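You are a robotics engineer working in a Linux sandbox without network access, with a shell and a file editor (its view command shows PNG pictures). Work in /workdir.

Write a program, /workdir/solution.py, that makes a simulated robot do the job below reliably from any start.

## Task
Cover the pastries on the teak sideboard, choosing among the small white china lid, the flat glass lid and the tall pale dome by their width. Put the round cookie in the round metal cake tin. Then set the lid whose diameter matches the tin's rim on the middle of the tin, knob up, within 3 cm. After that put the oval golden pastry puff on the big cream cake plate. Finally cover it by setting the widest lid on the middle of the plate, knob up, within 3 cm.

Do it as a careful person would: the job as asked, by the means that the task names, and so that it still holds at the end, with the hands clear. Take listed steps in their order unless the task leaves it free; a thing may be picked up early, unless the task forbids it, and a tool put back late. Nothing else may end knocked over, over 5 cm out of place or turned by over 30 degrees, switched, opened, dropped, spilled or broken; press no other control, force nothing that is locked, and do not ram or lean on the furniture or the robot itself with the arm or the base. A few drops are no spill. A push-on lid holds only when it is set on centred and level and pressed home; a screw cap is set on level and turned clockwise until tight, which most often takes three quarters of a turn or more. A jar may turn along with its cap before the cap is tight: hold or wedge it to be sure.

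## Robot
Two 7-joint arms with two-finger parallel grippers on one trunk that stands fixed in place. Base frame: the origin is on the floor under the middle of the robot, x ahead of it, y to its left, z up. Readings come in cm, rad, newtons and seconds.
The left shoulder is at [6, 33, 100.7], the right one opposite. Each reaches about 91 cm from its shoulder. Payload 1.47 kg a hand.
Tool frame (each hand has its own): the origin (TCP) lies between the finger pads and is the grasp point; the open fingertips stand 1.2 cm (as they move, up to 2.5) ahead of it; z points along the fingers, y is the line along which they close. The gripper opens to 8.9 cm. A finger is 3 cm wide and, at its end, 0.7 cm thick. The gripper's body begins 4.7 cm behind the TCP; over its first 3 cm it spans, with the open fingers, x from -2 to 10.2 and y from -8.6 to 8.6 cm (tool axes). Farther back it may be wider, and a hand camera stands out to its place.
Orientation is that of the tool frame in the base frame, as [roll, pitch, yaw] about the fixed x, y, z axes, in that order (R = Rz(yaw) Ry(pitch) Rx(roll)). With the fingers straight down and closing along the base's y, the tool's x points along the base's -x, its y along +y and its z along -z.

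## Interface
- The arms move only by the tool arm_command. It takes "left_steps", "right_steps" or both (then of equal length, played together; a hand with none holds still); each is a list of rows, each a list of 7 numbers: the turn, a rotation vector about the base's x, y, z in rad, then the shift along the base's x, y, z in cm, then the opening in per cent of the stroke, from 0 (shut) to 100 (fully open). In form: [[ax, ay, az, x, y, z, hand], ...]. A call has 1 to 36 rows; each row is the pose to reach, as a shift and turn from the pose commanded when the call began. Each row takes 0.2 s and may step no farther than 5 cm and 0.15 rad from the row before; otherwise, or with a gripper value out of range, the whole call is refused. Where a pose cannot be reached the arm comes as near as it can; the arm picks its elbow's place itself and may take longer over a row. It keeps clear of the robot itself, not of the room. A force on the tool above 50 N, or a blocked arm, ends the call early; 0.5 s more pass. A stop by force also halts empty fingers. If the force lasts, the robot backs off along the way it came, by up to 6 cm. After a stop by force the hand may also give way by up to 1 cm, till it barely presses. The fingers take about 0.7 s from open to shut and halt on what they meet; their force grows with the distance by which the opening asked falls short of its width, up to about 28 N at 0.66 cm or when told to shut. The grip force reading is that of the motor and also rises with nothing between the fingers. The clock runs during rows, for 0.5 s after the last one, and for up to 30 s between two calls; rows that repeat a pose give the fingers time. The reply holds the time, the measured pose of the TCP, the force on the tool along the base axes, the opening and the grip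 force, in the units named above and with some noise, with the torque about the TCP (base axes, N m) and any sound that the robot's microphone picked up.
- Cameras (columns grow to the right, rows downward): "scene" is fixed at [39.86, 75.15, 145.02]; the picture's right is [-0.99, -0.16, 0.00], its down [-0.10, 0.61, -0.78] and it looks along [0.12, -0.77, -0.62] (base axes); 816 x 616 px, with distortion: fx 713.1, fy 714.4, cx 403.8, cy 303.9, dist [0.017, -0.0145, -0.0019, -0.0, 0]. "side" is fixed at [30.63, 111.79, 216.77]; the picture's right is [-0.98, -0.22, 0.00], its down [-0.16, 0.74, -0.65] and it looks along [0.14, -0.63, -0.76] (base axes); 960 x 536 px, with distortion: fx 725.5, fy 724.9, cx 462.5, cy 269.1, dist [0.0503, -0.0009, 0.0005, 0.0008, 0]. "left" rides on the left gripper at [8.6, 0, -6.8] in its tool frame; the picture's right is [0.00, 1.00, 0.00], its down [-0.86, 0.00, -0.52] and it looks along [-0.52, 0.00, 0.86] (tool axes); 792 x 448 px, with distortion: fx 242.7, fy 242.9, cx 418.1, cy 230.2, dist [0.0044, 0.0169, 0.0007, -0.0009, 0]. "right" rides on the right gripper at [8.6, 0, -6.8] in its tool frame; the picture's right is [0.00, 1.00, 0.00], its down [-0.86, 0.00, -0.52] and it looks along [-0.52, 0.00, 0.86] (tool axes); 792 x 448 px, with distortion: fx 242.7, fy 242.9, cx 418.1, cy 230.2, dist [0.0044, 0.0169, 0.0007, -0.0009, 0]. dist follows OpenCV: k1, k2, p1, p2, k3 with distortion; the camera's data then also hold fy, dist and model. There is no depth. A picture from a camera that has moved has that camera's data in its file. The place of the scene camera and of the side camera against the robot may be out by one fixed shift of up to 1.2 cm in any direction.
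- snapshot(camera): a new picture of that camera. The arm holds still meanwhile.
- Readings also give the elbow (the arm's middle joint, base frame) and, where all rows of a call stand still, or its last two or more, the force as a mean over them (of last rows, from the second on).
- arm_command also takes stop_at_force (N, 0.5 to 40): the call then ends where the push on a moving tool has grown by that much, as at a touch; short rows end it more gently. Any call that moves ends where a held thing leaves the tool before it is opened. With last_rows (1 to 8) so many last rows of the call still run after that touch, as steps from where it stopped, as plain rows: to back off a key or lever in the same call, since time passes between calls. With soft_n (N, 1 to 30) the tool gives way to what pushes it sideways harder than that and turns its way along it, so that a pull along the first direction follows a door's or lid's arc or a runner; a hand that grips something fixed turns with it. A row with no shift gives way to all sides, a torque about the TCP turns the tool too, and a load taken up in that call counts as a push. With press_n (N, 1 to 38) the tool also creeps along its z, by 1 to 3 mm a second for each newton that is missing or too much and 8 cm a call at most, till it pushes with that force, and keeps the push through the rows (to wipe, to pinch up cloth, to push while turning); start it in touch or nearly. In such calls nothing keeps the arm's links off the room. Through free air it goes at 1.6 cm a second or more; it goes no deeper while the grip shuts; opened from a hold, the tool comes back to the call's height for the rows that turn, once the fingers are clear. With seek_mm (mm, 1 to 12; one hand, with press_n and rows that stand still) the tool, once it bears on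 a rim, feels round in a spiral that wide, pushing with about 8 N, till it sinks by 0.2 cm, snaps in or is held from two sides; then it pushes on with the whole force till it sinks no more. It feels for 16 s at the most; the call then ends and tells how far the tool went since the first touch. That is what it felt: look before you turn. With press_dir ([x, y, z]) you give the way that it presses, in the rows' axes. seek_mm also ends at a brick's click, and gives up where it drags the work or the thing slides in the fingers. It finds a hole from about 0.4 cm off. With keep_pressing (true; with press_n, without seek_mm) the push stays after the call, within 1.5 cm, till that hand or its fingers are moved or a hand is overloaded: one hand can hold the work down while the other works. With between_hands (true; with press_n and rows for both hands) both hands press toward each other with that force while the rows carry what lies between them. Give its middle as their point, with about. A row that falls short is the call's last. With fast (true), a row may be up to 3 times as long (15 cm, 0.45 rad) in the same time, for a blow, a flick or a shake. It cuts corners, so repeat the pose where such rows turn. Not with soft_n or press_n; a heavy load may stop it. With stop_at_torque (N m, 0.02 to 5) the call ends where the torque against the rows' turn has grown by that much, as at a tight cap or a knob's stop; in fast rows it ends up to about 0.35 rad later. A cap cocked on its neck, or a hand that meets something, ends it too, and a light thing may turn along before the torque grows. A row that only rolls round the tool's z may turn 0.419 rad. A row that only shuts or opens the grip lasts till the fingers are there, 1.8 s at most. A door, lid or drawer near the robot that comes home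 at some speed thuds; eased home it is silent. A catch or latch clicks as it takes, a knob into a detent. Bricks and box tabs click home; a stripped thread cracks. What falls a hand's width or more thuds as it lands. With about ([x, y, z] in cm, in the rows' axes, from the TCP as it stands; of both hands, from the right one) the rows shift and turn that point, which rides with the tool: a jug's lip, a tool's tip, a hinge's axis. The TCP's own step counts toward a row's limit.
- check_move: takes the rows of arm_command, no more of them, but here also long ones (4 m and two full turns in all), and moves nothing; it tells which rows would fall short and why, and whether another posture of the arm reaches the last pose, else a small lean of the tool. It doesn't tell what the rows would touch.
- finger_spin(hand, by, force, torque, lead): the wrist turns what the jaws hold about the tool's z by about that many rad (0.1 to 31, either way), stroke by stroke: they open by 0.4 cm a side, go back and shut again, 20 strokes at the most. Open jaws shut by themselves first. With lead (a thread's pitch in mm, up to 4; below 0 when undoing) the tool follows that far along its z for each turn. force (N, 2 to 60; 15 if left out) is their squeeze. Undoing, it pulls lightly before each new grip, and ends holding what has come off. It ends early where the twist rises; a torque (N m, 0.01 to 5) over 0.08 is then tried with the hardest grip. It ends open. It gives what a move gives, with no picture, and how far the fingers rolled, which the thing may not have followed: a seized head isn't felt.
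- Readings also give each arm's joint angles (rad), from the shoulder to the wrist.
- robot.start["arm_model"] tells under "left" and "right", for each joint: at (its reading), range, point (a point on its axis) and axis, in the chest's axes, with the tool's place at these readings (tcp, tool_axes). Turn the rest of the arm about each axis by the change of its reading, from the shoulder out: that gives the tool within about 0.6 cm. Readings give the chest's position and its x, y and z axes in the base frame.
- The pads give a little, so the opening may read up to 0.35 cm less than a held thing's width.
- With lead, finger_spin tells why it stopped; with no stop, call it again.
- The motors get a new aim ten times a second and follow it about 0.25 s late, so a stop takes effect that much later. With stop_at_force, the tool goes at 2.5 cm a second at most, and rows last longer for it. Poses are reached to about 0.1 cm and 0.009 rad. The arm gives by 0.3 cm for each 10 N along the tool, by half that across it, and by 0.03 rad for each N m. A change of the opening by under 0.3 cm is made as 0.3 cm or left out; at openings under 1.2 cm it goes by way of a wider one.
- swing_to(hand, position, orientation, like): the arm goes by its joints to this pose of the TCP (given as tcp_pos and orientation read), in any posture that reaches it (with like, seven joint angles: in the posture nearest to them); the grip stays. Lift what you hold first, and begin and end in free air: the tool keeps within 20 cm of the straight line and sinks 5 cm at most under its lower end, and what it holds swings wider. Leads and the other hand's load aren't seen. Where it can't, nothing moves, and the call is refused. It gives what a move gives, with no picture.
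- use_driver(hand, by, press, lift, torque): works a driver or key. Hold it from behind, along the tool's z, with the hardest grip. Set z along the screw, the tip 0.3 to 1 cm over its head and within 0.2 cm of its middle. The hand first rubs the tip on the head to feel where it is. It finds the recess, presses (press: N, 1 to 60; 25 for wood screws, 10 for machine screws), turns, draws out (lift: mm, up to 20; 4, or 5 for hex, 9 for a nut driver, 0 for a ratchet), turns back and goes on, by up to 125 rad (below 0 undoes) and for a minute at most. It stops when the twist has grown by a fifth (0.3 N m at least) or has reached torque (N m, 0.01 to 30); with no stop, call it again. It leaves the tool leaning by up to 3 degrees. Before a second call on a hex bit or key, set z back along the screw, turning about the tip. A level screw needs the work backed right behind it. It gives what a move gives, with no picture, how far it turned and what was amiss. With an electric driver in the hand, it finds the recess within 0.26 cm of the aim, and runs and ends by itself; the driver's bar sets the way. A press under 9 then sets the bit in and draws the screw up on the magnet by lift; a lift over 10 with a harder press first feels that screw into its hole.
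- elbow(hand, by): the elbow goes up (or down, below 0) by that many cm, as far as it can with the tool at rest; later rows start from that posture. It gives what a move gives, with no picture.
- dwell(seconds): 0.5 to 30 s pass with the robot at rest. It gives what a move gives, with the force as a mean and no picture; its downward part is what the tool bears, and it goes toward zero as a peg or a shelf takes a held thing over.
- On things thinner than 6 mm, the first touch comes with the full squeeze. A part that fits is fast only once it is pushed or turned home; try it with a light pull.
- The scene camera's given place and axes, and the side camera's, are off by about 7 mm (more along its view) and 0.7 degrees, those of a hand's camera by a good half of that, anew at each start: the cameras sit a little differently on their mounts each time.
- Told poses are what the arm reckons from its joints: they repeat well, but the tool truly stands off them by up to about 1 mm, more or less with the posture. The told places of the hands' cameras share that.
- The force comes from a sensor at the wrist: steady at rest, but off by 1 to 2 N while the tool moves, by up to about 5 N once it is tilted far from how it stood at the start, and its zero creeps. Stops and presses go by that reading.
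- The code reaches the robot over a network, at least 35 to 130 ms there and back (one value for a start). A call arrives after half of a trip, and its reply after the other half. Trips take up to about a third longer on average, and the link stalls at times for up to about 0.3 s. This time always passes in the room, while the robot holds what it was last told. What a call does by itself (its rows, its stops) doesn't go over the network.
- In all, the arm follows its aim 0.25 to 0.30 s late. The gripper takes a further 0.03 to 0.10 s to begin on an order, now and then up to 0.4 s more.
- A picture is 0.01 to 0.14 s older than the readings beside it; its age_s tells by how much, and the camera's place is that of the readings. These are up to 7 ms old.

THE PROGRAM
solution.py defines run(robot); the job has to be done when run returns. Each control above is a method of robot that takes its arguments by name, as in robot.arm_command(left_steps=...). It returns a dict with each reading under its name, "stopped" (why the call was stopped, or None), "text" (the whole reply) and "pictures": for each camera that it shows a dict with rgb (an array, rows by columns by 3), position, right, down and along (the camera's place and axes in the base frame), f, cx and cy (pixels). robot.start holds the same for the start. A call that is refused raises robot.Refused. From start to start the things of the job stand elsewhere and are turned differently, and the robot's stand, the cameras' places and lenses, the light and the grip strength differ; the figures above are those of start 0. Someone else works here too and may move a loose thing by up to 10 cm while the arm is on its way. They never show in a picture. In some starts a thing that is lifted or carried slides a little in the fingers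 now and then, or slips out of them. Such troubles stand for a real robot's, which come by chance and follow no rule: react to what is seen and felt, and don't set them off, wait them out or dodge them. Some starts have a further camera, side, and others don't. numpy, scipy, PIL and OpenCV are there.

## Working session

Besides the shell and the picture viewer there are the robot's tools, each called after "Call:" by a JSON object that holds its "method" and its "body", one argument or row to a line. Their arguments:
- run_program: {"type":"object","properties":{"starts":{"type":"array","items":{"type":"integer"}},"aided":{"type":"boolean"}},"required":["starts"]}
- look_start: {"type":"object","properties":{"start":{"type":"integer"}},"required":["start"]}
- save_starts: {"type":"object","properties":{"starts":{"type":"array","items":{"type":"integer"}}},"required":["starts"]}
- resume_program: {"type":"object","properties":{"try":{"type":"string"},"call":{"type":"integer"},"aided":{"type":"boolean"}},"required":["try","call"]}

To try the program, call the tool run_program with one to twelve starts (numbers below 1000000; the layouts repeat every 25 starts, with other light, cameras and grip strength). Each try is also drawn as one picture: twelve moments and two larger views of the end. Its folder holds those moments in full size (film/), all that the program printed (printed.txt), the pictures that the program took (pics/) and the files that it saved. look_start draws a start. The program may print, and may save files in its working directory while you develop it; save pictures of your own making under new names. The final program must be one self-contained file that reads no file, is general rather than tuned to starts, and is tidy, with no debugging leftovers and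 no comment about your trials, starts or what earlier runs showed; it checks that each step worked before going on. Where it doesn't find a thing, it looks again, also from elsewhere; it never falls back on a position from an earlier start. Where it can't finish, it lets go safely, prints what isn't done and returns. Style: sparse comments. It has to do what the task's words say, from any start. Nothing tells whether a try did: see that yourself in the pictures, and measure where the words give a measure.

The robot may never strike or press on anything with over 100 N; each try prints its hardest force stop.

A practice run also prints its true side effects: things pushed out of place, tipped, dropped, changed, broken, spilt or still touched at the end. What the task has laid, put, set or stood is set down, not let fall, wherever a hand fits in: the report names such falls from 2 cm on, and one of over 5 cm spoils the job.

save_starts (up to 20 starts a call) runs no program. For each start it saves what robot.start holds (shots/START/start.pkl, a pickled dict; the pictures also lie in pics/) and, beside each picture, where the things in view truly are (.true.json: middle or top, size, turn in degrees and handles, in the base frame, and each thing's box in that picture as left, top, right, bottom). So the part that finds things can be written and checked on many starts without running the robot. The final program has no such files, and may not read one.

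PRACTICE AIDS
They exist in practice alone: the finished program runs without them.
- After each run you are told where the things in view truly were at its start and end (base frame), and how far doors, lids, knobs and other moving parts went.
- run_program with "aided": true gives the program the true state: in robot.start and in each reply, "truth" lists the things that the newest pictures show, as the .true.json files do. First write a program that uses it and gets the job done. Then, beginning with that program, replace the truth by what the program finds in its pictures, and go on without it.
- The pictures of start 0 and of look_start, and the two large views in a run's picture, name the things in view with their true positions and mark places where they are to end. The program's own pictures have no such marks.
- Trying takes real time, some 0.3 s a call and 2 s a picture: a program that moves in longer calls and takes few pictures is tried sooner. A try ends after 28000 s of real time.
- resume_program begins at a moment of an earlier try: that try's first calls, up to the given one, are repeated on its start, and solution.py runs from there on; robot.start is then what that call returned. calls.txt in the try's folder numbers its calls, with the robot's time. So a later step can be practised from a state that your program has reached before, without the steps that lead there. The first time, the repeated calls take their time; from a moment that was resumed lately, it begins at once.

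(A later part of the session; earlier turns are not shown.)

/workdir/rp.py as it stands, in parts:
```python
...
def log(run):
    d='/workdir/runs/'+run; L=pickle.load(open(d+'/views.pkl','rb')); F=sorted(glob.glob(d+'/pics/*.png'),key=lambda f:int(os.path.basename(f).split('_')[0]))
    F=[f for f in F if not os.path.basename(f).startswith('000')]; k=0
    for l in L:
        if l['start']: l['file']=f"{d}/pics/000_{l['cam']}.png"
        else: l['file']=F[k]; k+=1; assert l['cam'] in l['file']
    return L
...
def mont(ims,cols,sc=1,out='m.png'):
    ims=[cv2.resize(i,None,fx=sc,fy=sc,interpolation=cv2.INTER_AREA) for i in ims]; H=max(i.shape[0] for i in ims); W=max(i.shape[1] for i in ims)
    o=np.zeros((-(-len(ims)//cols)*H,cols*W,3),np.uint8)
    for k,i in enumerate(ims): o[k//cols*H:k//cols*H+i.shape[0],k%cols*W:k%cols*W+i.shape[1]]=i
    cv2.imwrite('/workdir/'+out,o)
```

Call:
{"method": "run_program", "body": {
  "starts": [308,109,219,402,410,411],
  "aided": true
}}

```text
start 308: the program ran to its end; ended at 250 s after 174 calls; force stops 0; side effects: fresh cookie broken; picture: runs/028_start308/film.png
truly, at the start (base frame, cm): cashew cookie middle [52.3, -13.9, 83.4], turned 170.0 degrees; round cake tin middle [59.0, 1.3, 86.0], turned 87.0 degrees; glass pot lid middle [79.0, 1.0, 85.2], turned -90.0 degrees; curry puff middle [50.2, -25.4, 84.3], turned 26.0 degrees; cake plate middle [63.0, 25.0, 83.9], turned -90.0 degrees; cake dome middle [72.7, -19.0, 89.5], turned -90.0 degrees; china mug lid middle [52.0, 42.0, 84.5], turned -90.0 degrees; drinking glass middle [61.0, 50.0, 88.8], turned -90.0 degrees; drinking glass middle [75.0, 42.0, 88.8], turned -90.0 degrees; big black oven door middle [48.0, -57.3,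 103.1], turned to 0.0 degrees (shut 0.0, open 88.0); drinking glass middle [71.0, 50.0, 88.8], turned -90.0 degrees
truly, at the end (base frame, cm): cashew cookie middle [295.0, -18125.0, -5999.6], turned 170.0 degrees; round cake tin middle [59.0, 1.3, 86.0], turned 87.0 degrees; glass pot lid middle [59.1, 1.2, 91.2], turned -89.0 degrees; curry puff middle [63.3, 24.8, 85.1], turned 63.0 degrees; cake plate middle [63.0, 25.0, 83.9], turned -90.0 degrees; cake dome middle [63.1, 24.8, 90.5], turned -92.0 degrees; big black oven door middle [48.0, -57.3, 103.1], turned to 0.0 degrees (shut 0.0, open 88.0); pink towel middle [56.4, -61.0, 117.3], its own corners [[45.9, -28.8, 103.7], [47.1, -95.9, 104.9], [77.2, -93.2, 113.3], [77.1, -29.3, 113.0]], 69% lying open; back blind slat middle [87.0, 2.2, 145.5], turned to 0.0 degrees (shut -2.0, open 70.0); back blind slat middle [87.0, 9.9, 145.5], turned to -0.0 degrees (shut -2.0, open 70.0)
truly, parts that move: big black oven door turns from 0 (shut) to 88 (open) degrees: 0 at the start, 0 to 0 on the way, 0 at the end; back blind slat turns from -2 (shut) to 70 (open) degrees: 0 at the start, 0 to 0 on the way, 0 at the end; back blind slat turns from -2 (shut) to 70 (open) degrees: 0 at the start, 0 to 0 on the way, -0 at the end; teak sideboard eighth door turns from 0 (shut) to 100 (open) degrees: 0 at the start, 0 to 0 on the way, 0 at the end; back blind slat turns from -2 (shut) to 70 (open) degrees: 0 at the start, 0 to 0 on the way, 0 at the end; back blind slat turns from -2 (shut) to 70 (open) degrees: 0 at the start, 0 to 0 on the way, 0 at the end
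SEEK cookie
SEEK cookie
SEEK cookie
Trying again: the dome slipped out

start 109: the program ran to its end; ended at 235 s after 145 calls; force stops 0; side effects: none; picture: runs/028_start109/film.png
truly, at the start (base frame, cm): cashew cookie middle [44.0, -22.6, 83.4], turned 88.0 degrees; round cake tin middle [54.0, -5.0, 86.0], turned -90.0 degrees; glass pot lid middle [74.0, -4.0, 85.2], turned -90.0 degrees; curry puff middle [52.7, -22.8, 84.3], turned 109.0 degrees; cake plate middle [58.0, 20.0, 83.9], turned -90.0 degrees; cake dome middle [67.7, -24.0, 89.5], turned -90.0 degrees; china mug lid middle [47.0, 37.0, 84.5], turned -90.0 degrees
truly, at the end (base frame, cm): cashew cookie middle [54.1, -4.8, 83.7], turned 100.0 degrees; round cake tin middle [54.0, -5.0, 86.0], turned -90.0 degrees; glass pot lid middle [53.7, -4.8, 91.2], turned -86.0 degrees; curry puff middle [58.1, 20.0, 85.1], turned 112.0 degrees; cake plate middle [58.0, 20.0, 83.9], turned -90.0 degrees; cake dome middle [58.2, 20.0, 90.5], turned -87.0 degrees; big black oven door middle [43.0, -62.4, 103.1], turned to 0.0 degrees (shut 0.0, open 88.0); pink towel middle [51.4, -66.0, 117.3], its own corners [[40.9, -33.8, 103.7], [42.0, -100.9, 104.9], [72.2, -98.2, 113.3], [72.1, -34.3, 113.0]], 69% lying open; back blind slat middle [82.0, -2.8, 145.5], turned to 0.0 degrees (shut -2.0, open 70.0); back blind slat middle [82.0, 4.9, 145.5], turned to 0.0 degrees (shut -2.0, open 70.0)
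truly, parts that move: big black oven door turns from 0 (shut) to 88 (open) degrees: 0 at the start, 0 to 0 on the way, 0 at the end; back blind slat turns from -2 (shut) to 70 (open) degrees: 0 at the start, 0 to 0 on the way, 0 at the end; back blind slat turns from -2 (shut) to 70 (open) degrees: 0 at the start, 0 to 0 on the way, 0 at the end; teak sideboard eighth door turns from 0 (shut) to 100 (open) degrees: 0 at the start, 0 to 0 on the way, 0 at the end; back blind slat turns from -2 (shut) to 70 (open) degrees: 0 at the start, 0 to 0 on the way, 0 at the end; back blind slat turns from -2 (shut) to 70 (open) degrees: 0 at the start, 0 to 0 on the way, 0 at the end; back blind slat turns from -2 (shut) to 70 (open) degrees: 0 at the start, 0 to 0 on the way, 0 at the end
Trying again: the cookie slipped out
Trying again: the cookie slipped out

start 219: the program ran to its end; ended at 262 s after 161 calls; force stops 0; side effects: curry puff tipped; picture: runs/028_start219/film.png
truly, at the start (base frame, cm): cashew cookie middle [65.7, -14.2, 83.4], turned 70.0 degrees; round cake tin middle [69.0, 0.0, 86.0], turned -90.0 degrees; glass pot lid middle [89.0, 1.0, 85.2], turned -90.0 degrees; curry puff middle [64.0, -25.0, 84.3], turned -90.0 degrees; cake plate middle [73.0, 25.0, 83.9], turned -90.0 degrees; cake dome middle [82.7, -19.0, 89.5], turned -90.0 degrees
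truly, at the end (base frame, cm): cashew cookie middle [69.2, 0.0, 83.7], turned 112.0 degrees; round cake tin middle [69.0, 0.0, 86.0], turned -90.0 degrees; glass pot lid middle [69.0, 0.0, 91.2], turned -94.0 degrees; curry puff middle [73.2, 24.6, 85.1], turned 51.0 degrees; cake plate middle [73.0, 25.0, 83.9], turned -90.0 degrees; cake dome middle [72.7, 24.2, 90.6], turned -31.0 degrees
truly, parts that move: big black oven door turns from 0 (shut) to 88 (open) degrees: 0 at the start, 0 to 0 on the way, 0 at the end; teak sideboard eighth door turns from 0 (shut) to 100 (open) degrees: 0 at the start, 0 to 0 on the way, 0 at the end
Trying again: the puff slipped out
Trying again: the puff slipped out

start 402: the program ran to its end; ended at 135 s after 89 calls; force stops 0; side effects: none; picture: runs/028_start402/film.png
truly, at the start (base frame, cm): cashew cookie middle [59.6, -13.8, 83.4], turned 41.0 degrees; round cake tin middle [64.0, 0.0, 86.0], turned -90.0 degrees; glass pot lid middle [84.0, 1.0, 85.2], turned -90.0 degrees; curry puff middle [57.9, -24.6, 84.3], turned -164.0 degrees; cake plate middle [68.0, 25.0, 83.9], turned -90.0 degrees; cake dome middle [77.7, -19.0, 89.5], turned -90.0 degrees; china mug lid middle [57.0, 42.0, 84.5], turned -90.0 degrees
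truly, at the end (base frame, cm): cashew cookie middle [66.2, -12.0, 83.4], turned 41.0 degrees; round cake tin middle [64.0, 0.0, 86.0], turned -90.0 degrees; glass pot lid middle [84.0, 1.0, 85.2], turned -90.0 degrees; curry puff middle [57.9, -24.6, 84.3], turned -164.0 degrees; cake plate middle [68.0, 25.0, 83.9], turned -90.0 degrees; cake dome middle [77.7, -19.0, 89.5], turned -90.0 degrees; big black oven door middle [53.0, -57.4, 103.1], turned to 0.0 degrees (shut 0.0, open 88.0); pink towel middle [61.4, -61.0, 117.3], its own corners [[50.9, -28.8, 103.7], [52.0, -95.9, 104.9], [82.2, -93.3, 113.3], [82.1, -29.3, 113.0]], 69% lying open
truly, parts that move: big black oven door turns from 0 (shut) to 88 (open) degrees: 0 at the start, 0 to 0 on the way, 0 at the end; back blind slat turns from -2 (shut) to 70 (open) degrees: 0 at the start, 0 to 0 on the way, 0 at the end; back blind slat turns from -2 (shut) to 70 (open) degrees: 0 at the start, 0 to 0 on the way, 0 at the end; back blind slat turns from -2 (shut) to 70 (open) degrees: 0 at the start, 0 to 0 on the way, 0 at the end; teak sideboard eighth door turns from 0 (shut) to 100 (open) degrees: 0 at the start, 0 to 0 on the way, 0 at the end
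Stopped: the cookie could not be brought to the tin. Not done: cookie into the tin; matching lid on the tin; puff onto the plate; widest lid on the plate.

start 410: the program ran to its end; ended at 243 s after 150 calls; force stops 0; side effects: big oven is still touched; pink towel is still touched; picture: runs/028_start410/film.png
truly, at the start (base frame, cm): cashew cookie middle [28.6, -43.6, 83.4], turned 121.0 degrees; round cake tin middle [45.3, -38.2, 86.0], turned -135.0 degrees; glass pot lid middle [60.1, -51.6, 85.2], turned -135.0 degrees; curry puff middle [22.4, -50.3, 84.3], turned 108.0 degrees; cake plate middle [65.8, -23.3, 83.9], turned -135.0 degrees; cake dome middle [41.6, -61.3, 89.5], turned -135.0 degrees; back blind slat middle [55.8, -67.2, 145.5], turned to 0.0 degrees (shut -2.0, open 70.0); back blind slat middle [50.4, -72.6, 145.5], turned to 0.0 degrees (shut -2.0, open 70.0); back blind slat middle [61.2, -61.8, 145.5], turned to 0.0 degrees (shut -2.0, open 70.0); back blind slat middle [45.0, -78.0, 145.5], turned to 0.0 degrees (shut -2.0, open 70.0); back blind slat middle [66.6, -56.4, 145.5], turned to 0.0 degrees (shut -2.0, open 70.0); china mug lid middle [70.0, -3.5, 84.5], turned -135.0 degrees; back blind slat middle [39.6, -83.4, 145.5], turned to 0.0 degrees (shut -2.0, open 70.0)
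truly, at the end (base frame, cm): cashew cookie middle [45.5, -38.4, 83.7], turned 11.0 degrees; round cake tin middle [45.3, -38.2, 86.0], turned -135.0 degrees; glass pot lid middle [45.5, -38.1, 91.2], turned -176.0 degrees; curry puff middle [66.2, -23.5, 85.1], turned -148.0 degrees; cake plate middle [65.8, -23.3, 83.9], turned -135.0 degrees; cake dome middle [66.0, -23.5, 90.5], turned -96.0 degrees; china mug lid middle [70.0, -3.5, 84.5], turned -135.0 degrees
truly, parts that move: back blind slat turns from -2 (shut) to 70 (open) degrees: 0 at the start, 0 to 0 on the way, 0 at the end; back blind slat turns from -2 (shut) to 70 (open) degrees: 0 at the start, 0 to 0 on the way, 0 at the end; back blind slat turns from -2 (shut) to 70 (open) degrees: 0 at the start, 0 to 0 on the way, 0 at the end; back blind slat turns from -2 (shut) to 70 (open) degrees: 0 at the start, 0 to 0 on the way, 0 at the end; back blind slat turns from -2 (shut) to 70 (open) degrees: 0 at the start, 0 to 0 on the way, 0 at the end; back blind slat turns from -2 (shut) to 70 (open) degrees: 0 at the start, 0 to 0 on the way, 0 at the end; big black oven door turns from 0 (shut) to 88 (open) degrees: 0 at the start, 0 to 0 on the way, 0 at the end; teak sideboard eighth door turns from 0 (shut) to 100 (open) degrees: 0 at the start, 0 to 0 on the way, 0 at the end
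Trying again: the cookie slipped out
Trying again: the puff slipped out
Stopped: stopped in row 8 (right hand): the arm was blocked; the commanded pose is now the measured one. Not done: the last check of both lids.

start 411: the program ran to its end; ended at 176 s after 116 calls; force stops 0; side effects: none; picture: runs/028_start411/film.png
truly, at the start (base frame, cm): cashew cookie middle [62.9, -9.1, 83.4], turned -11.0 degrees; round cake tin middle [64.0, 5.0, 86.0], turned -90.0 degrees; glass pot lid middle [84.0, 6.0, 85.2], turned -90.0 degrees; curry puff middle [59.6, -18.7, 84.3], turned -156.0 degrees; cake plate middle [68.0, 30.0, 83.9], turned -90.0 degrees; cake dome middle [77.7, -14.0, 89.5], turned -90.0 degrees; big black oven door middle [53.0, -52.3, 103.1], turned to 0.0 degrees (shut 0.0, open 88.0); pink towel middle [61.4, -56.0, 117.3], its own corners [[51.0, -23.8, 103.6], [52.1, -90.9, 104.9], [82.2, -88.2, 113.3], [82.1, -24.3, 113.0]], 69% lying open; big black oven timer dial middle [51.8, -83.5, 95.4], turned to 0.0 degrees (shut 0.0, open 180.0); big black oven middle [69.4, -56.0, 101.2], turned -90.0 degrees; china mug lid middle [57.0, 47.0, 84.5], turned -90.0 degrees; drinking glass middle [66.0, 55.0, 88.8], turned -90.0 degrees
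truly, at the end (base frame, cm): cashew cookie middle [63.8, 5.1, 83.7], turned -12.0 degrees; round cake tin middle [64.0, 5.0, 86.0], turned -90.0 degrees; glass pot lid middle [63.8, 5.0, 91.2], turned -90.0 degrees; curry puff middle [68.0, 30.1, 85.1], turned -153.0 degrees; cake plate middle [68.0, 30.0, 83.9], turned -90.0 degrees; cake dome middle [67.7, 30.1, 90.5], turned -90.0 degrees; big black oven door middle [53.0, -52.3, 103.1], turned to 0.0 degrees (shut 0.0, open 88.0); pink towel middle [61.4, -56.0, 117.3], its own corners [[51.0, -23.8, 103.6], [52.1, -90.9, 104.9], [82.2, -88.2, 113.3], [82.1, -24.3, 113.0]], 69% lying open; back blind slat middle [92.0, 7.2, 145.5], turned to 0.0 degrees (shut -2.0, open 70.0); back blind slat middle [92.0, 14.9, 145.5], turned to 0.0 degrees (shut -2.0, open 70.0)
truly, parts that move: big black oven door turns from 0 (shut) to 88 (open) degrees: 0 at the start, 0 to 0 on the way, 0 at the end; big black oven timer dial turns from 0 (shut) to 180 (open) degrees: 0 at the start, 0 to 0 on the way, 0 at the end; back blind slat turns from -2 (shut) to 70 (open) degrees: 0 at the start, 0 to 0 on the way, 0 at the end; back blind slat turns from -2 (shut) to 70 (open) degrees: 0 at the start, 0 to 0 on the way, 0 at the end; teak sideboard eighth door turns from 0 (shut) to 100 (open) degrees: 0 at the start, 0 to 0 on the way, 0 at the end
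```

```bash
cd /workdir; head -70 runs/028_start308/trace.txt | cut -c1-230
```

```text
   FIT dome v3 #0 1.08 (was 0.00) [ 72.69 -19.1   83.  ] yaw 0 lean [0. 0.] moved 0.0 err 0.1 tilt 0 cpu 0.3
   FIT glass lid v3 #0 0.37 (was 0.00) [79.    0.81 83.  ] yaw 0 lean [0. 0.] moved 0.0 err 0.2 tilt 0 cpu 0.8
   FIT china lid v3 #0 1.39 (was 0.00) [51.58 41.64 83.  ] yaw 0 lean [0. 0.] moved 0.0 err 0.6 tilt 0 cpu 0.3
   FIT plate v3 #0 1.15 (was 0.00) [62.5  24.68 83.  ] yaw 0 lean [0. 0.] moved 0.0 err 0.6 tilt 0 cpu 0.2
   FIT tin v3 #0 0.71 (was 0.00) [58.8   1.11 83.  ] yaw 0 lean [0. 0.] moved 0.0 err 0.3 tilt 0 cpu 0.2
   FIT puff v3 #0 1.39 (was 0.00) [ 50.01 -25.52  83.  ] yaw 21 lean [0. 0.] moved 0.0 err 0.2 tilt 0 cpu 0.7
   FIT cookie v3 #0 1.38 (was 0.00) [ 52.14 -14.03  83.  ] yaw 0 lean [0. 0.] moved 0.0 err 0.2 tilt 0 cpu 0.3
#1 6.1 r n6 [ 27.25 -35.21 113.08] [ -0.   3. 160.] F[0.2, 0.3, 0.0] gap 8.88 0.1N  
#2 9.4 l n13 [ 56.38   5.96 102.56] [ -1.   7. -90.] F[0.4, -0.7, 0.5] gap 8.88 0.0N  
#3 12.5 l n12 [ 58.08   4.97 112.12] [-0. 16. -3.] F[1.3, -0.3, -0.5] gap 8.88 0.2N  
   FIT dome v1 #4 0.88 (was 0.88) [ 72.99 -19.36  83.  ] yaw 0 lean [0. 0.] moved 0.4 err 0.5 tilt 0 cpu 0.1
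   FIT glass lid v1 #4 0.72 (was 0.67) [79.31  0.87 83.  ] yaw 0 lean [0. 0.] moved 0.3 err 0.3 tilt 0 cpu 0.0
   FIT china lid v1 #4 1.09 (was 0.94) [52.42 41.61 83.  ] yaw 0 lean [0. 0.] moved 0.8 err 0.6 tilt 0 cpu 0.0
   FIT plate v1 #4 1.00 (was 0.73) [63.28 24.71 83.  ] yaw 0 lean [0. 0.] moved 0.8 err 0.4 tilt 0 cpu 0.0
   FIT tin v1 #4 0.63 (was 0.59) [59.1   1.26 83.  ] yaw 0 lean [0. 0.] moved 0.3 err 0.1 tilt 0 cpu 0.0
   FIT puff v1 #4 0.85 (was 0.75) [ 50.44 -25.32  83.  ] yaw 32 lean [0. 0.] moved 0.5 err 0.3 tilt 0 cpu 0.0
   FIT cookie v1 #4 0.94 (was 0.93) [ 52.27 -13.97  83.  ] yaw 0 lean [0. 0.] moved 0.1 err 0.1 tilt 0 cpu 0.0
ROOM [ 45.51 -30.86   0.  ] 0.1 {'scene': array([-0.6 ,  0.21,  0.51]), 'right': array([ 0.77,  0.05, -0.46]), 'left': array([-0.01, -0.08, -0.02])} {'left': np.float64(0.9072445359954046), 'right': np.float64(0.753940694905513)} 
PLAN cookie left cost 9.9 hd 34 tilt 1 roll 0 swing 0 shy 0.0 short 0.0 aside [-0.25 -0.42] span 4.9 skew 34 V [ 0.6 -0.6  0.6 -1. ] H [-0.  0.  6.  6.  6.  6.  7.  7.  7.  7.] cpu 0.28
CHOSE cookie l10
#5 16.4 l n9 [ 52.01 -14.44  95.3 ] [-0.  1. 34.] F[0.3, 0.2, 0.0] gap 6.48 0.1N  
   FIT cookie v1 #7 0.82 (was 0.82) [ 52.13 -13.85  83.  ] yaw 0 lean [0. 0.] moved 0.2 err 0.2 tilt 0 cpu 0.0
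   FIT puff v2 #7 0.73 (was 0.72) [ 50.34 -25.4   83.  ] yaw 31 lean [0. 0.] moved 0.1 err 0.1 tilt 0 cpu 0.2
   FIT tin v2 #7 0.56 (was 0.56) [59.13  1.2  83.  ] yaw 0 lean [0. 0.] moved 0.1 err 0.2 tilt 0 cpu 0.1
   FIT plate v2 #7 0.90 (was 0.89) [63.36 24.69 83.  ] yaw 0 lean [0. 0.] moved 0.1 err 0.5 tilt 0 cpu 0.0
   FIT china lid v2 #7 0.58 (was 0.57) [52.3 41.7 83. ] yaw 0 lean [0. 0.] moved 0.1 err 0.4 tilt 0 cpu 0.3
   FIT glass lid v2 #7 0.29 (was 0.28) [79.37  0.43 83.  ] yaw 0 lean [0. 0.] moved 0.4 err 0.7 tilt 0 cpu 0.5
   FIT dome v2 #7 0.74 (was 0.74) [ 72.82 -19.34  83.  ] yaw 0 lean [0. 0.] moved 0.2 err 0.4 tilt 0 cpu 0.3
#8 21.7 l n3 [ 52.01 -13.92  88.32] [ 0.  0. 34.] F[0.5, -0.4, 0.0] gap 6.48 0.1N  
   FIT cookie v1 #9 0.83 (was 0.83) [ 52.14 -13.88  83.  ] yaw 0 lean [0. 0.] moved 0.0 err 0.2 tilt 0 cpu 0.0
#10 23.8 l n6 [ 52.13 -13.87  86.06] [-0.  1. 34.] F[0.3, -0.4, 0.4] gap 6.48 0.1N  
#11 26.2 l n8 [ 52.17 -13.9   85.03] [ 0.  0. 34.] F[-0.2, 0.6, 1.4] gap 6.48 0.0N in row 8 (left hand): the force on the tool changed by as much as was asked; the commanded pose now li 
#12 27.1 l n1 [ 52.16 -13.91  85.17] [ 0.  0. 34.] F[0.1, 0.5, 0.5] gap 6.48 0.1N  
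   FIT puff v2 #14 0.15 (was 0.04) [ 50.25 -26.8   83.  ] yaw 141 lean [0. 0.] moved 1.5 err 1.4 tilt 0 cpu 0.3
   FIT tin v2 #14 0.48 (was 0.48) [59.16  1.15 83.  ] yaw 0 lean [0. 0.] moved 0.1 err 0.2 tilt 0 cpu 0.2
   FIT plate v2 #14 0.90 (was 0.89) [63.35 24.71 83.  ] yaw 0 lean [0. 0.] moved 0.1 err 0.5 tilt 0 cpu 0.0
   FIT china lid v2 #14 0.58 (was 0.57) [52.31 41.69 83.  ] yaw 0 lean [0. 0.] moved 0.1 err 0.4 tilt 0 cpu 0.2
   FIT glass lid v2 #14 0.27 (was 0.26) [79.43  0.46 83.  ] yaw 0 lean [0. 0.] moved 0.4 err 0.7 tilt 0 cpu 0.6
   FIT dome v2 #14 0.68 (was 0.67) [ 72.8  -19.35  83.  ] yaw 0 lean [0. 0.] moved 0.2 err 0.4 tilt 0 cpu 0.3
   FIT cookie v1 #14 0.77 (was 0.76) [ 52.21 -13.95  83.  ] yaw 0 lean [0. 0.] moved 0.1 err 0.1 tilt 0 cpu 0.0
#15 30.3 l n1 [ 52.15 -13.92  85.29] [ 0.  1. 34.] F[0.5, -1.0, 2.0] gap 5.04 0.7N  
#16 31.4 l n1 [ 52.19 -13.87  85.33] [ 0.  1. 34.] F[-0.6, -0.3, 4.2] gap 4.99 9.2N  
#17 32.7 l n3 [ 52.04 -13.9   86.12] [ 0.  1. 34.] F[0.0, -0.4, -0.2] gap 4.99 9.2N  
#18 34.3 l n5 [ 52.94 -15.04  87.92] [ 0.  1. 34.] F[-0.1, -0.3, -0.1] gap 4.99 8.8N  
#19 37.2 l n11 [59.12  1.29 92.94] [ 0.  1. 34.] F[0.2, -0.2, -0.2] gap 4.99 8.3N  
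   FIT tin v2 #21 0.62 (was 0.61) [58.91  1.31 83.  ] yaw 0 lean [0. 0.] moved 0.2 err 0.1 tilt 0 cpu 0.1
#22 40.9 l n12 [59.11  1.33 87.28] [ 0.  1. 34.] F[0.3, -0.5, 0.3] gap 4.99 9.2N  
#23 43.2 l n9 [59.15  1.3  85.73] [-0.  1. 34.] F[1.0, -0.1, 2.1] gap 4.08 0.0N in row 8 (left hand): the force on the tool changed by as much as was asked; the commanded pose now li crash
#24 44.0 l n1 [59.11  1.3  85.61] [-0.  1. 34.] F[0.3, -0.1, 0.0] gap 5.88 0.2N  
#25 45.5 l n3 [59.03  1.24 95.64] [-0.  1. 34.] F[-0.1, -0.2, 0.4] gap 5.88 0.0N  
   FIT cookie v2 #27 0.42 (was 0.38) [59.62  1.24 83.3 ] yaw 0 lean [0. 0.] moved 0.5 err 19121.3 tilt 0 cpu 0.2
   FIT puff v2 #27 0.01 (was 0.00) [ 50.93 -25.23  83.  ] yaw 25 lean [0. 0.] moved 0.5 err 0.7 tilt 0 cpu 0.3
   FIT tin v2 #27 0.71 (was 0.71) [58.98  1.4  83.  ] yaw 0 lean [0. 0.] moved 0.2 err 0.1 tilt 0 cpu 0.1
   FIT plate v2 #27 0.91 (was 0.91) [63.33 24.71 83.  ] yaw 0 lean [0. 0.] moved 0.1 err 0.4 tilt 0 cpu 0.0
   FIT china lid v2 #27 0.58 (was 0.56) [52.31 41.7  83.  ] yaw 0 lean [0. 0.] moved 0.1 err 0.4 tilt 0 cpu 0.2
   FIT glass lid v2 #27 0.32 (was 0.31) [79.37  0.44 83.  ] yaw 0 lean [0. 0.] moved 0.4 err 0.7 tilt 0 cpu 0.5
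   FIT dome v2 #27 0.73 (was 0.72) [ 72.81 -19.29  83.  ] yaw 0 lean [0. 0.] moved 0.2 err 0.3 tilt 0 cpu 0.5
PLAN cookie left cost 10.2 hd -2 tilt 1 roll 0 swing 1 shy 0.0 short 0.0 aside [0.28 0.57] span 4.9 skew -2 V [0. 0. 0. 0.] H [5. 5. 5. 6. 6. 6. 7. 7. 7. 7.] cpu 0.35
CHOSE cookie l10
#28 50.1 l n6 [59.76  1.83 95.64] [-0.  1. -2.] F[0.3, 0.0, -0.3] gap 6.48 0.0N  
   FIT cookie v1 #30 0.32 (was 0.30) [59.71  1.19 83.3 ] yaw 0 lean [0. 0.] moved 0.1 err 19121.2 tilt 0 cpu 0.1
   FIT puff v2 #30 0.92 (was 0.76) [ 50.14 -25.39  83.  ] yaw 21 lean [0. 0.] moved 0.3 err 0.1 tilt 0 cpu 0.0
   FIT tin v2 #30 0.80 (was 0.79) [59.06  1.3  83.  ] yaw 0 lean [0. 0.] moved 0.1 err 0.1 tilt 0 cpu 0.0
   FIT plate v2 #30 0.96 (was 0.96) [63.28 24.84 83.  ] yaw 0 lean [0. 0.] moved 0.1 err 0.3 tilt 0 cpu 0.0
   FIT china lid v2 #30 0.63 (was 0.61) [52.31 41.69 83.  ] yaw 0 lean [0. 0.] moved 0.1 err 0.4 tilt 0 cpu 0.2
   FIT glass lid v2 #30 0.31 (was 0.29) [79.37  0.41 83.  ] yaw 0 lean [0. 0.] moved 0.5 err 0.7 tilt 0 cpu 0.4
   FIT dome v2 #30 0.65 (was 0.65) [ 72.79 -19.39  83.  ] yaw 0 lean [0. 0.] moved 0.2 err 0.4 tilt 0 cpu 0.4
   FIT cookie v2 #32 0.35 (was 0.32) [59.57  0.87 83.3 ] yaw 0 lean [0. 0.] moved 0.4 err 19120.9 tilt 0 cpu 0.2
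   FIT puff v2 #32 0.91 (was 0.75) [ 50.16 -25.39  83.  ] yaw 21 lean [0. 0.] moved 0.3 err 0.1 tilt 0 cpu 0.0
   FIT tin v2 #32 0.80 (was 0.80) [59.09  1.3  83.  ] yaw 0 lean [0. 0.] moved 0.0 err 0.1 tilt 0 cpu 0.0
```

```bash
cd /workdir; cut -c1-230 runs/028_start402/trace.txt | sed -n 14,90p
```

```text
   FIT plate v1 #4 1.00 (was 0.94) [68.33 24.96 83.  ] yaw 0 lean [0. 0.] moved 0.5 err 0.3 tilt 0 cpu 0.0
   FIT tin v1 #4 0.56 (was 0.54) [64.16  0.21 83.  ] yaw 0 lean [0. 0.] moved 0.2 err 0.3 tilt 0 cpu 0.0
   FIT puff v1 #4 0.98 (was 0.94) [ 57.77 -24.51  83.  ] yaw 15 lean [0. 0.] moved 0.6 err 0.2 tilt 0 cpu 0.0
   FIT cookie v1 #4 0.93 (was 0.88) [ 59.38 -13.49  83.  ] yaw 0 lean [0. 0.] moved 0.5 err 0.4 tilt 0 cpu 0.0
ROOM [ 50.4  -30.52   0.  ] -0.2 {'scene': array([-0.16, -0.17, -0.32]), 'right': array([0.02, 0.36, 0.11]), 'left': array([ 0.19,  0.49, -0.55])} {'left': np.float64(0.9058236639237224), 'right': np.float64(0.6969498281871915)} [
PLAN cookie left cost 15.5 hd 112 tilt -5 roll 0 swing 3 shy 0.0 short 0.0 aside [-2.08  0.22] span 4.9 skew -68 V [-0.  -0.4 -0.1 -0.5] H [-0.  5.  6.  6.  6.  6.  7.  7.  7.  7.] cpu 0.34
CHOSE cookie l16
#5 18.2 l n17 [ 57.3  -13.29  95.33] [ -0.  -5. 112.] F[-0.1, 0.0, -0.1] gap 6.48 0.1N  
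   FIT cookie v1 #7 0.83 (was 0.83) [ 59.46 -13.72  83.  ] yaw 0 lean [0. 0.] moved 0.2 err 0.2 tilt 0 cpu 0.0
   FIT puff v2 #7 0.66 (was 0.64) [ 57.77 -24.62  83.  ] yaw 19 lean [0. 0.] moved 0.1 err 0.1 tilt 0 cpu 0.3
   FIT tin v2 #7 0.62 (was 0.59) [63.84  0.16 83.  ] yaw 0 lean [0. 0.] moved 0.3 err 0.2 tilt 0 cpu 0.1
   FIT plate v2 #7 1.00 (was 0.88) [67.81 24.98 83.  ] yaw 0 lean [0. 0.] moved 0.5 err 0.2 tilt 0 cpu 0.0
   FIT china lid v2 #7 0.71 (was 0.23) [56.46 41.77 83.  ] yaw 0 lean [0. 0.] moved 1.1 err 0.6 tilt 0 cpu 0.2
   FIT glass lid v2 #7 0.57 (was 0.56) [84.12  1.04 83.  ] yaw 0 lean [0. 0.] moved 0.1 err 0.1 tilt 0 cpu 0.3
   FIT dome v2 #7 0.92 (was 0.91) [ 77.93 -18.98  83.  ] yaw 0 lean [0. 0.] moved 0.1 err 0.2 tilt 0 cpu 0.1
   FIT cookie v2 #9 0.93 (was 0.92) [ 59.53 -13.7   83.  ] yaw 0 lean [0. 0.] moved 0.1 err 0.1 tilt 0 cpu 0.0
   FIT puff v2 #9 0.67 (was 0.63) [ 57.85 -24.57  83.  ] yaw 19 lean [0. 0.] moved 0.1 err 0.1 tilt 0 cpu 0.2
   FIT tin v2 #9 0.58 (was 0.55) [63.84  0.16 83.  ] yaw 0 lean [0. 0.] moved 0.3 err 0.2 tilt 0 cpu 0.1
   FIT plate v2 #9 1.00 (was 0.88) [67.81 24.98 83.  ] yaw 0 lean [0. 0.] moved 0.5 err 0.2 tilt 0 cpu 0.0
   FIT china lid v2 #9 0.76 (was 0.75) [56.48 41.78 83.  ] yaw 0 lean [0. 0.] moved 0.0 err 0.6 tilt 0 cpu 0.2
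   FIT glass lid v2 #9 0.54 (was 0.53) [84.12  1.02 83.  ] yaw 0 lean [0. 0.] moved 0.1 err 0.1 tilt 0 cpu 0.3
   FIT dome v2 #9 0.87 (was 0.86) [ 77.92 -18.98  83.  ] yaw 0 lean [0. 0.] moved 0.1 err 0.2 tilt 0 cpu 0.0
PLAN cookie left cost 13.5 hd 115 tilt -6 roll 0 swing 4 shy 0.0 short 0.0 aside [-0.65  0.01] span 4.9 skew -65 V [ 0.  -0.1  0.1 -0.3] H [-0.  5.  6.  6.  6.  6.  7.  7.  7.  7.] cpu 0.34
CHOSE cookie l14
#10 22.6 l n3 [ 58.82 -13.71  95.48] [  0.  -6. 115.] F[0.4, 0.2, 0.4] gap 6.48 0.0N  
   FIT cookie v1 #12 0.85 (was 0.85) [ 59.48 -13.69  83.  ] yaw 0 lean [0. 0.] moved 0.1 err 0.2 tilt 0 cpu 0.0
   FIT puff v2 #12 0.58 (was 0.57) [ 57.8  -24.54  83.  ] yaw 15 lean [0. 0.] moved 0.0 err 0.1 tilt 0 cpu 0.3
   FIT tin v2 #12 0.58 (was 0.56) [63.84  0.16 83.  ] yaw 0 lean [0. 0.] moved 0.3 err 0.2 tilt 0 cpu 0.2
   FIT plate v2 #12 1.00 (was 0.88) [67.81 24.98 83.  ] yaw 0 lean [0. 0.] moved 0.5 err 0.2 tilt 0 cpu 0.0
   FIT china lid v2 #12 0.75 (was 0.74) [56.48 41.78 83.  ] yaw 0 lean [0. 0.] moved 0.0 err 0.6 tilt 0 cpu 0.3
   FIT glass lid v2 #12 0.54 (was 0.53) [84.12  1.03 83.  ] yaw 0 lean [0. 0.] moved 0.1 err 0.1 tilt 0 cpu 0.4
   FIT dome v2 #12 0.91 (was 0.91) [ 77.91 -18.98  83.  ] yaw 0 lean [0. 0.] moved 0.1 err 0.2 tilt 0 cpu 0.0
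#13 27.7 l n3 [ 59.7  -14.08  88.41] [ -0.  -6. 116.] F[0.3, -0.1, 0.2] gap 6.48 0.1N  
   FIT cookie v1 #14 0.39 (was 0.00) [ 66.02 -11.91  83.  ] yaw 0 lean [0. 0.] moved 6.8 err 0.2 tilt 0 cpu 0.1
#15 29.2 l n3 [ 59.49 -13.72  96.5 ] [ -0.  -6. 116.] F[0.8, -0.2, 0.6] gap 6.48 0.1N  
   FIT cookie v2 #17 0.64 (was 0.64) [ 66.05 -11.96  83.  ] yaw 0 lean [0. 0.] moved 0.1 err 0.2 tilt 0 cpu 0.1
   FIT puff v2 #17 0.79 (was 0.78) [ 57.69 -24.49  83.  ] yaw 15 lean [0. 0.] moved 0.1 err 0.2 tilt 0 cpu 0.1
   FIT tin v2 #17 0.59 (was 0.56) [63.85  0.16 83.  ] yaw 0 lean [0. 0.] moved 0.3 err 0.2 tilt 0 cpu 0.1
   FIT plate v2 #17 1.00 (was 0.88) [67.81 24.98 83.  ] yaw 0 lean [0. 0.] moved 0.5 err 0.2 tilt 0 cpu 0.0
   FIT china lid v2 #17 0.75 (was 0.75) [56.48 41.78 83.  ] yaw 0 lean [0. 0.] moved 0.0 err 0.6 tilt 0 cpu 0.2
   FIT glass lid v2 #17 0.54 (was 0.53) [84.12  1.05 83.  ] yaw 0 lean [0. 0.] moved 0.1 err 0.1 tilt 0 cpu 0.4
   FIT dome v2 #17 0.90 (was 0.88) [ 77.92 -18.98  83.  ] yaw 0 lean [0. 0.] moved 0.1 err 0.2 tilt 0 cpu 0.1
PLAN cookie left cost 44.5 hd 124 tilt -13 roll 0 swing 8 shy 0.0 short 0.1 aside [-0.41  0.72] span 4.9 skew -56 V [-5.  -2.7 -5.  -2.6] H [-0.  5.  6.  6.  6.  6.  7.  7.  7.  7.] cpu 0.39
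PLAN    binds s9:0.2@2/b15 s15:0.0@2/b11 miss 0.05 @ 12 of 20
PLAN cookie right cost 86.5 hd 123 tilt -17 roll 0 swing 14 shy 0.0 short 0.2 aside [-0.3 -0.7] span 4.9 skew -57 V [-5.  -2.7 -5.  -2.6] H [-0.  5.  6.  6.  6.  6.  7.  7.  7.  7.] cpu 0.31
PLAN    binds s2:-0.1@4/b30 s9:-0.1@17/b20 s15:-0.0@2/b11 miss 0.03 @ 5 of 20
PLAN cookie left cost 44.5 hd 125 tilt -13 roll 0 swing -1 shy 0.0 short 0.1 aside [-0.32  1.08] span 4.9 skew -55 V [-5.  -2.7 -5.  -2.6] H [-0.  5.  6.  6.  6.  6.  7.  7.  7.  7.] cpu 1.01
PLAN    binds s9:0.2@2/b15 s15:0.0@2/b11 miss 0.05 @ 13 of 20
CHOSE cookie l44
#18 34.7 l n4 [ 65.19 -10.75  95.38] [ -0. -13. 124.] F[0.1, -0.3, 0.2] gap 6.48 0.1N  
   FIT cookie v1 #20 0.44 (was 0.44) [ 66.09 -11.89  83.  ] yaw 0 lean [0. 0.] moved 0.1 err 0.2 tilt 0 cpu 0.1
   FIT puff v2 #20 0.96 (was 0.92) [ 57.81 -24.52  83.  ] yaw 21 lean [0. 0.] moved 0.0 err 0.1 tilt 0 cpu 0.1
   FIT tin v2 #20 0.52 (was 0.48) [63.87  0.17 83.  ] yaw 0 lean [0. 0.] moved 0.3 err 0.2 tilt 0 cpu 0.2
   FIT plate v2 #20 1.00 (was 0.88) [67.81 24.98 83.  ] yaw 0 lean [0. 0.] moved 0.5 err 0.2 tilt 0 cpu 0.0
   FIT china lid v2 #20 0.74 (was 0.74) [56.48 41.78 83.  ] yaw 0 lean [0. 0.] moved 0.0 err 0.6 tilt 0 cpu 0.2
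   FIT glass lid v2 #20 0.59 (was 0.58) [84.12  1.04 83.  ] yaw 0 lean [0. 0.] moved 0.1 err 0.1 tilt 0 cpu 0.5
   FIT dome v2 #20 0.90 (was 0.89) [ 77.87 -18.99  83.  ] yaw 0 lean [0. 0.] moved 0.1 err 0.2 tilt 0 cpu 0.1
#21 40.4 l n3 [ 66.21 -11.94  88.46] [  0. -14. 124.] F[-0.2, -0.2, 0.1] gap 6.48 0.0N  
   FIT cookie v1 #22 0.05 (was -0.00) [57.79 -8.29 83.  ] yaw 0 lean [0. 0.] moved 9.0 err 9.2 tilt 0 cpu 0.1
#23 41.8 l n3 [ 65.72 -11.11  96.25] [  0. -14. 124.] F[0.6, -0.6, 0.0] gap 6.48 0.1N  
   FIT cookie v2 #25 0.47 (was 0.47) [ 66.13 -12.02  83.  ] yaw 0 lean [0. 0.] moved 0.1 err 0.1 tilt 0 cpu 0.2
   FIT puff v2 #25 0.97 (was 0.93) [ 57.8  -24.62  83.  ] yaw 20 lean [0. 0.] moved 0.1 err 0.1 tilt 0 cpu 0.0
   FIT tin v2 #25 0.48 (was 0.45) [63.87  0.16 83.  ] yaw 0 lean [0. 0.] moved 0.3 err 0.2 tilt 0 cpu 0.1
   FIT plate v2 #25 1.00 (was 0.88) [67.81 24.98 83.  ] yaw 0 lean [0. 0.] moved 0.5 err 0.2 tilt 0 cpu 0.0
   FIT china lid v2 #25 0.75 (was 0.74) [56.47 41.79 83.  ] yaw 0 lean [0. 0.] moved 0.0 err 0.6 tilt 0 cpu 0.2
   FIT glass lid v2 #25 0.61 (was 0.60) [84.14  1.02 83.  ] yaw 0 lean [0. 0.] moved 0.1 err 0.1 tilt 0 cpu 0.5
   FIT dome v2 #25 0.96 (was 0.96) [ 77.89 -19.01  83.  ] yaw 0 lean [0. 0.] moved 0.1 err 0.2 tilt 0 cpu 0.0
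PLAN cookie left cost 47.1 hd 127 tilt -13 roll 0 swing -5 shy 0.0 short 0.0 aside [-0.55  0.29] span 4.9 skew -53 V [-4.6 -3.1 -4.7 -3.4] H [-0.  5.  6.  6.  6.  6.  7.  7.  7.  7.] cpu 0.33
PLAN    binds s9:0.1@2/b15 s15:0.0@2/b11 miss 0.05 @ 14 of 20
PLAN cookie right cost 109.2 hd 122 tilt -21 roll 0 swing 25 shy 0.0 short 0.4 aside [0.3  1.49] span 4.9 skew -58 V [-4.6 -3.1 -4.7 -3.4] H [-0.  5.  6.  6.  6.  6.  7.  7.  7.  7.] cpu 0.38
PLAN    binds s2:0.5@5/b30 s9:-0.1@2/b15 s15:-0.1@2/b11 miss 0.02 @ 4 of 20
PLAN cookie left cost 47.8 hd 127 tilt -13 roll 0 swing -0 shy 0.0 short 0.1 aside [-2.11  0.92] span 4.9 skew -53 V [-4.6 -3.1 -4.7 -3.4] H [-0.  5.  6.  6.  6.  6.  7.  7.  7.  7.] cpu 1.20
PLAN    binds s9:0.1@2/b15 s15:0.1@2/b11 miss 0.05 @ 14 of 20
CHOSE cookie l47
#26 47.0 l n5 [ 65.17 -11.24  95.58] [ -0. -13. 127.] F[-0.5, -0.1, 0.7] gap 6.48 0.0N  
   FIT cookie v1 #28 0.48 (was 0.47) [ 66.07 -11.89  83.  ] yaw 0 lean [0. 0.] moved 0.1 err 0.2 tilt 0 cpu 0.1
   FIT puff v2 #28 0.94 (was 0.92) [ 57.79 -24.44  83.  ] yaw 19 lean [0. 0.] moved 0.1 err 0.2 tilt 0 cpu 0.1
```

```bash
cd /workdir; ls runs/028_start402/pics | head -30; cat mont.py; cat rp.py | head -60; grep -n "" runs/028_start308/calls.txt | sed -n 10,26p | cut -c1-250
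```

```text
000_left.json
000_left.png
000_right.json
000_right.png
000_scene.json
000_scene.png
000_side.json
000_side.png
006_left.json
006_left.png
009_left.json
009_left.png
010_scene.json
010_scene.png
011_left.json
011_left.png
012_scene.json
012_scene.png
014_left.json
014_left.png
015_scene.json
015_scene.png
017_left.json
017_left.png
020_left.json
020_left.png
021_scene.json
021_scene.png
024_left.json
024_left.png
import sys,cv2,numpy as np
out=sys.argv[1]; cols=int(sys.argv[2]); sc=float(sys.argv[3]); fs=sys.argv[4:]
ims=[cv2.imread(f) for f in fs]; 
ims=[cv2.resize(i,None,fx=sc,fy=sc,interpolation=cv2.INTER_AREA) for i in ims]
H=max(i.shape[0] for i in ims); W=max(i.shape[1] for i in ims)
rows=(len(ims)+cols-1)//cols; o=np.zeros((rows*H,cols*W,3),np.uint8)
for k,(i,f) in enumerate(zip(ims,fs)):
    cv2.putText(i,'/'.join(f.split('/')[-3::2]),(3,12),0,.4,(0,255,0),1); o[k//cols*H:k//cols*H+i.shape[0],k%cols*W:k%cols*W+i.shape[1]]=i
cv2.imwrite(out,o)
"""Rebuild the program's state at logged pictures of a run."""
import glob,os,pickle,types,numpy as np,cv2,time
from data import module,TRUE
from lib_dev import load
np.set_printoptions(precision=2,suppress=True,linewidth=200)
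M=module('a_model','b_view','c_motion','c_sight','d_job'); globals().update({k:v for k,v in M.items() if k[0]!='_'})
st0=load(0)[0]
def log(run):
    d='/workdir/runs/'+run; L=pickle.load(open(d+'/views.pkl','rb')); F=sorted(glob.glob(d+'/pics/*.png'),key=lambda f:int(os.path.basename(f).split('_')[0]))
    F=[f for f in F if not os.path.basename(f).startswith('000')]; k=0
    for l in L:
        if l['start']: l['file']=f"{d}/pics/000_{l['cam']}.png"
        else: l['file']=F[k]; k+=1; assert l['cam'] in l['file']
    return L
def picture(l): return dict(l['pic'],rgb=cv2.imread(l['file'])[:,:,::-1].copy())
def at(L,ns,side=True):
    S=Job(types.SimpleNamespace(start=dict(st0,pictures={l['cam']:picture(l) for l in L if l['start']})))
    G=[l for l in L if l['n'] in ns and not l['start']]; l=G[-1]; S.reading=l['reading']; S.errors=l['errors']; S.trust=dict.fromkeys(HANDS,1); S.room=Room(*l['room'])
    for t in S.things:
        s,lost=l['known'][t.name]
        if s is not False: t.settle(s)
        t.lost=lost
    S.by={t.name:t for t in S.things}; S.held=l['held'] and types.SimpleNamespace(thing=S.by[l['held']]); S.truth=l['truth']
    return S,[S.view(l['cam'],picture(l)) for l in G if side or l['cam']!='side'],G
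def draw(l,view,thing,state,col=(0,255,0),im=None):
    im=cv2.imread(l['file']) if im is None else im
    for rings in ([thing.rings]+([[(0,thing.knob[0],thing.pinch[2])]] if thing.knob else [])):
        cv2.polylines(im,[view.pixels(outline(rings,state[None],view.eye,np.array([0.]),48)[0,:,0]).astype(np.int32)],True,col,1)
    return im
def mont(ims,cols,sc=1,out='m.png'):
    ims=[cv2.resize(i,None,fx=sc,fy=sc,interpolation=cv2.INTER_AREA) for i in ims]; H=max(i.shape[0] for i in ims); W=max(i.shape[1] for i in ims)
    o=np.zeros((-(-len(ims)//cols)*H,cols*W,3),np.uint8)
    for k,i in enumerate(ims): o[k//cols*H:k//cols*H+i.shape[0],k%cols*W:k%cols*W+i.shape[1]]=i
    cv2.imwrite('/workdir/'+out,o)
10:10 23.8 s arm_command
11:11 26.2 s arm_command
12:12 27.1 s arm_command
13:13 27.2 s snapshot
14:14 27.4 s snapshot
15:15 30.3 s arm_command
16:16 31.4 s arm_command
17:17 32.7 s arm_command
18:18 34.3 s arm_command
19:19 37.2 s arm_command
20:20 37.5 s snapshot
21:21 37.7 s snapshot
22:22 40.9 s arm_command
23:23 43.2 s arm_command
24:24 44.0 s arm_command
25:25 45.5 s arm_command
26:26 45.6 s snapshot
```

```bash
cd /workdir; python - <<EOF
from rp import *
L=log('028_start402')
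ims=[cv2.imread(l['file']) for l in L if l['n'] in (14,16,19,22) ]
mont(ims,2,1)
EOF
```

```text
(no output)
```

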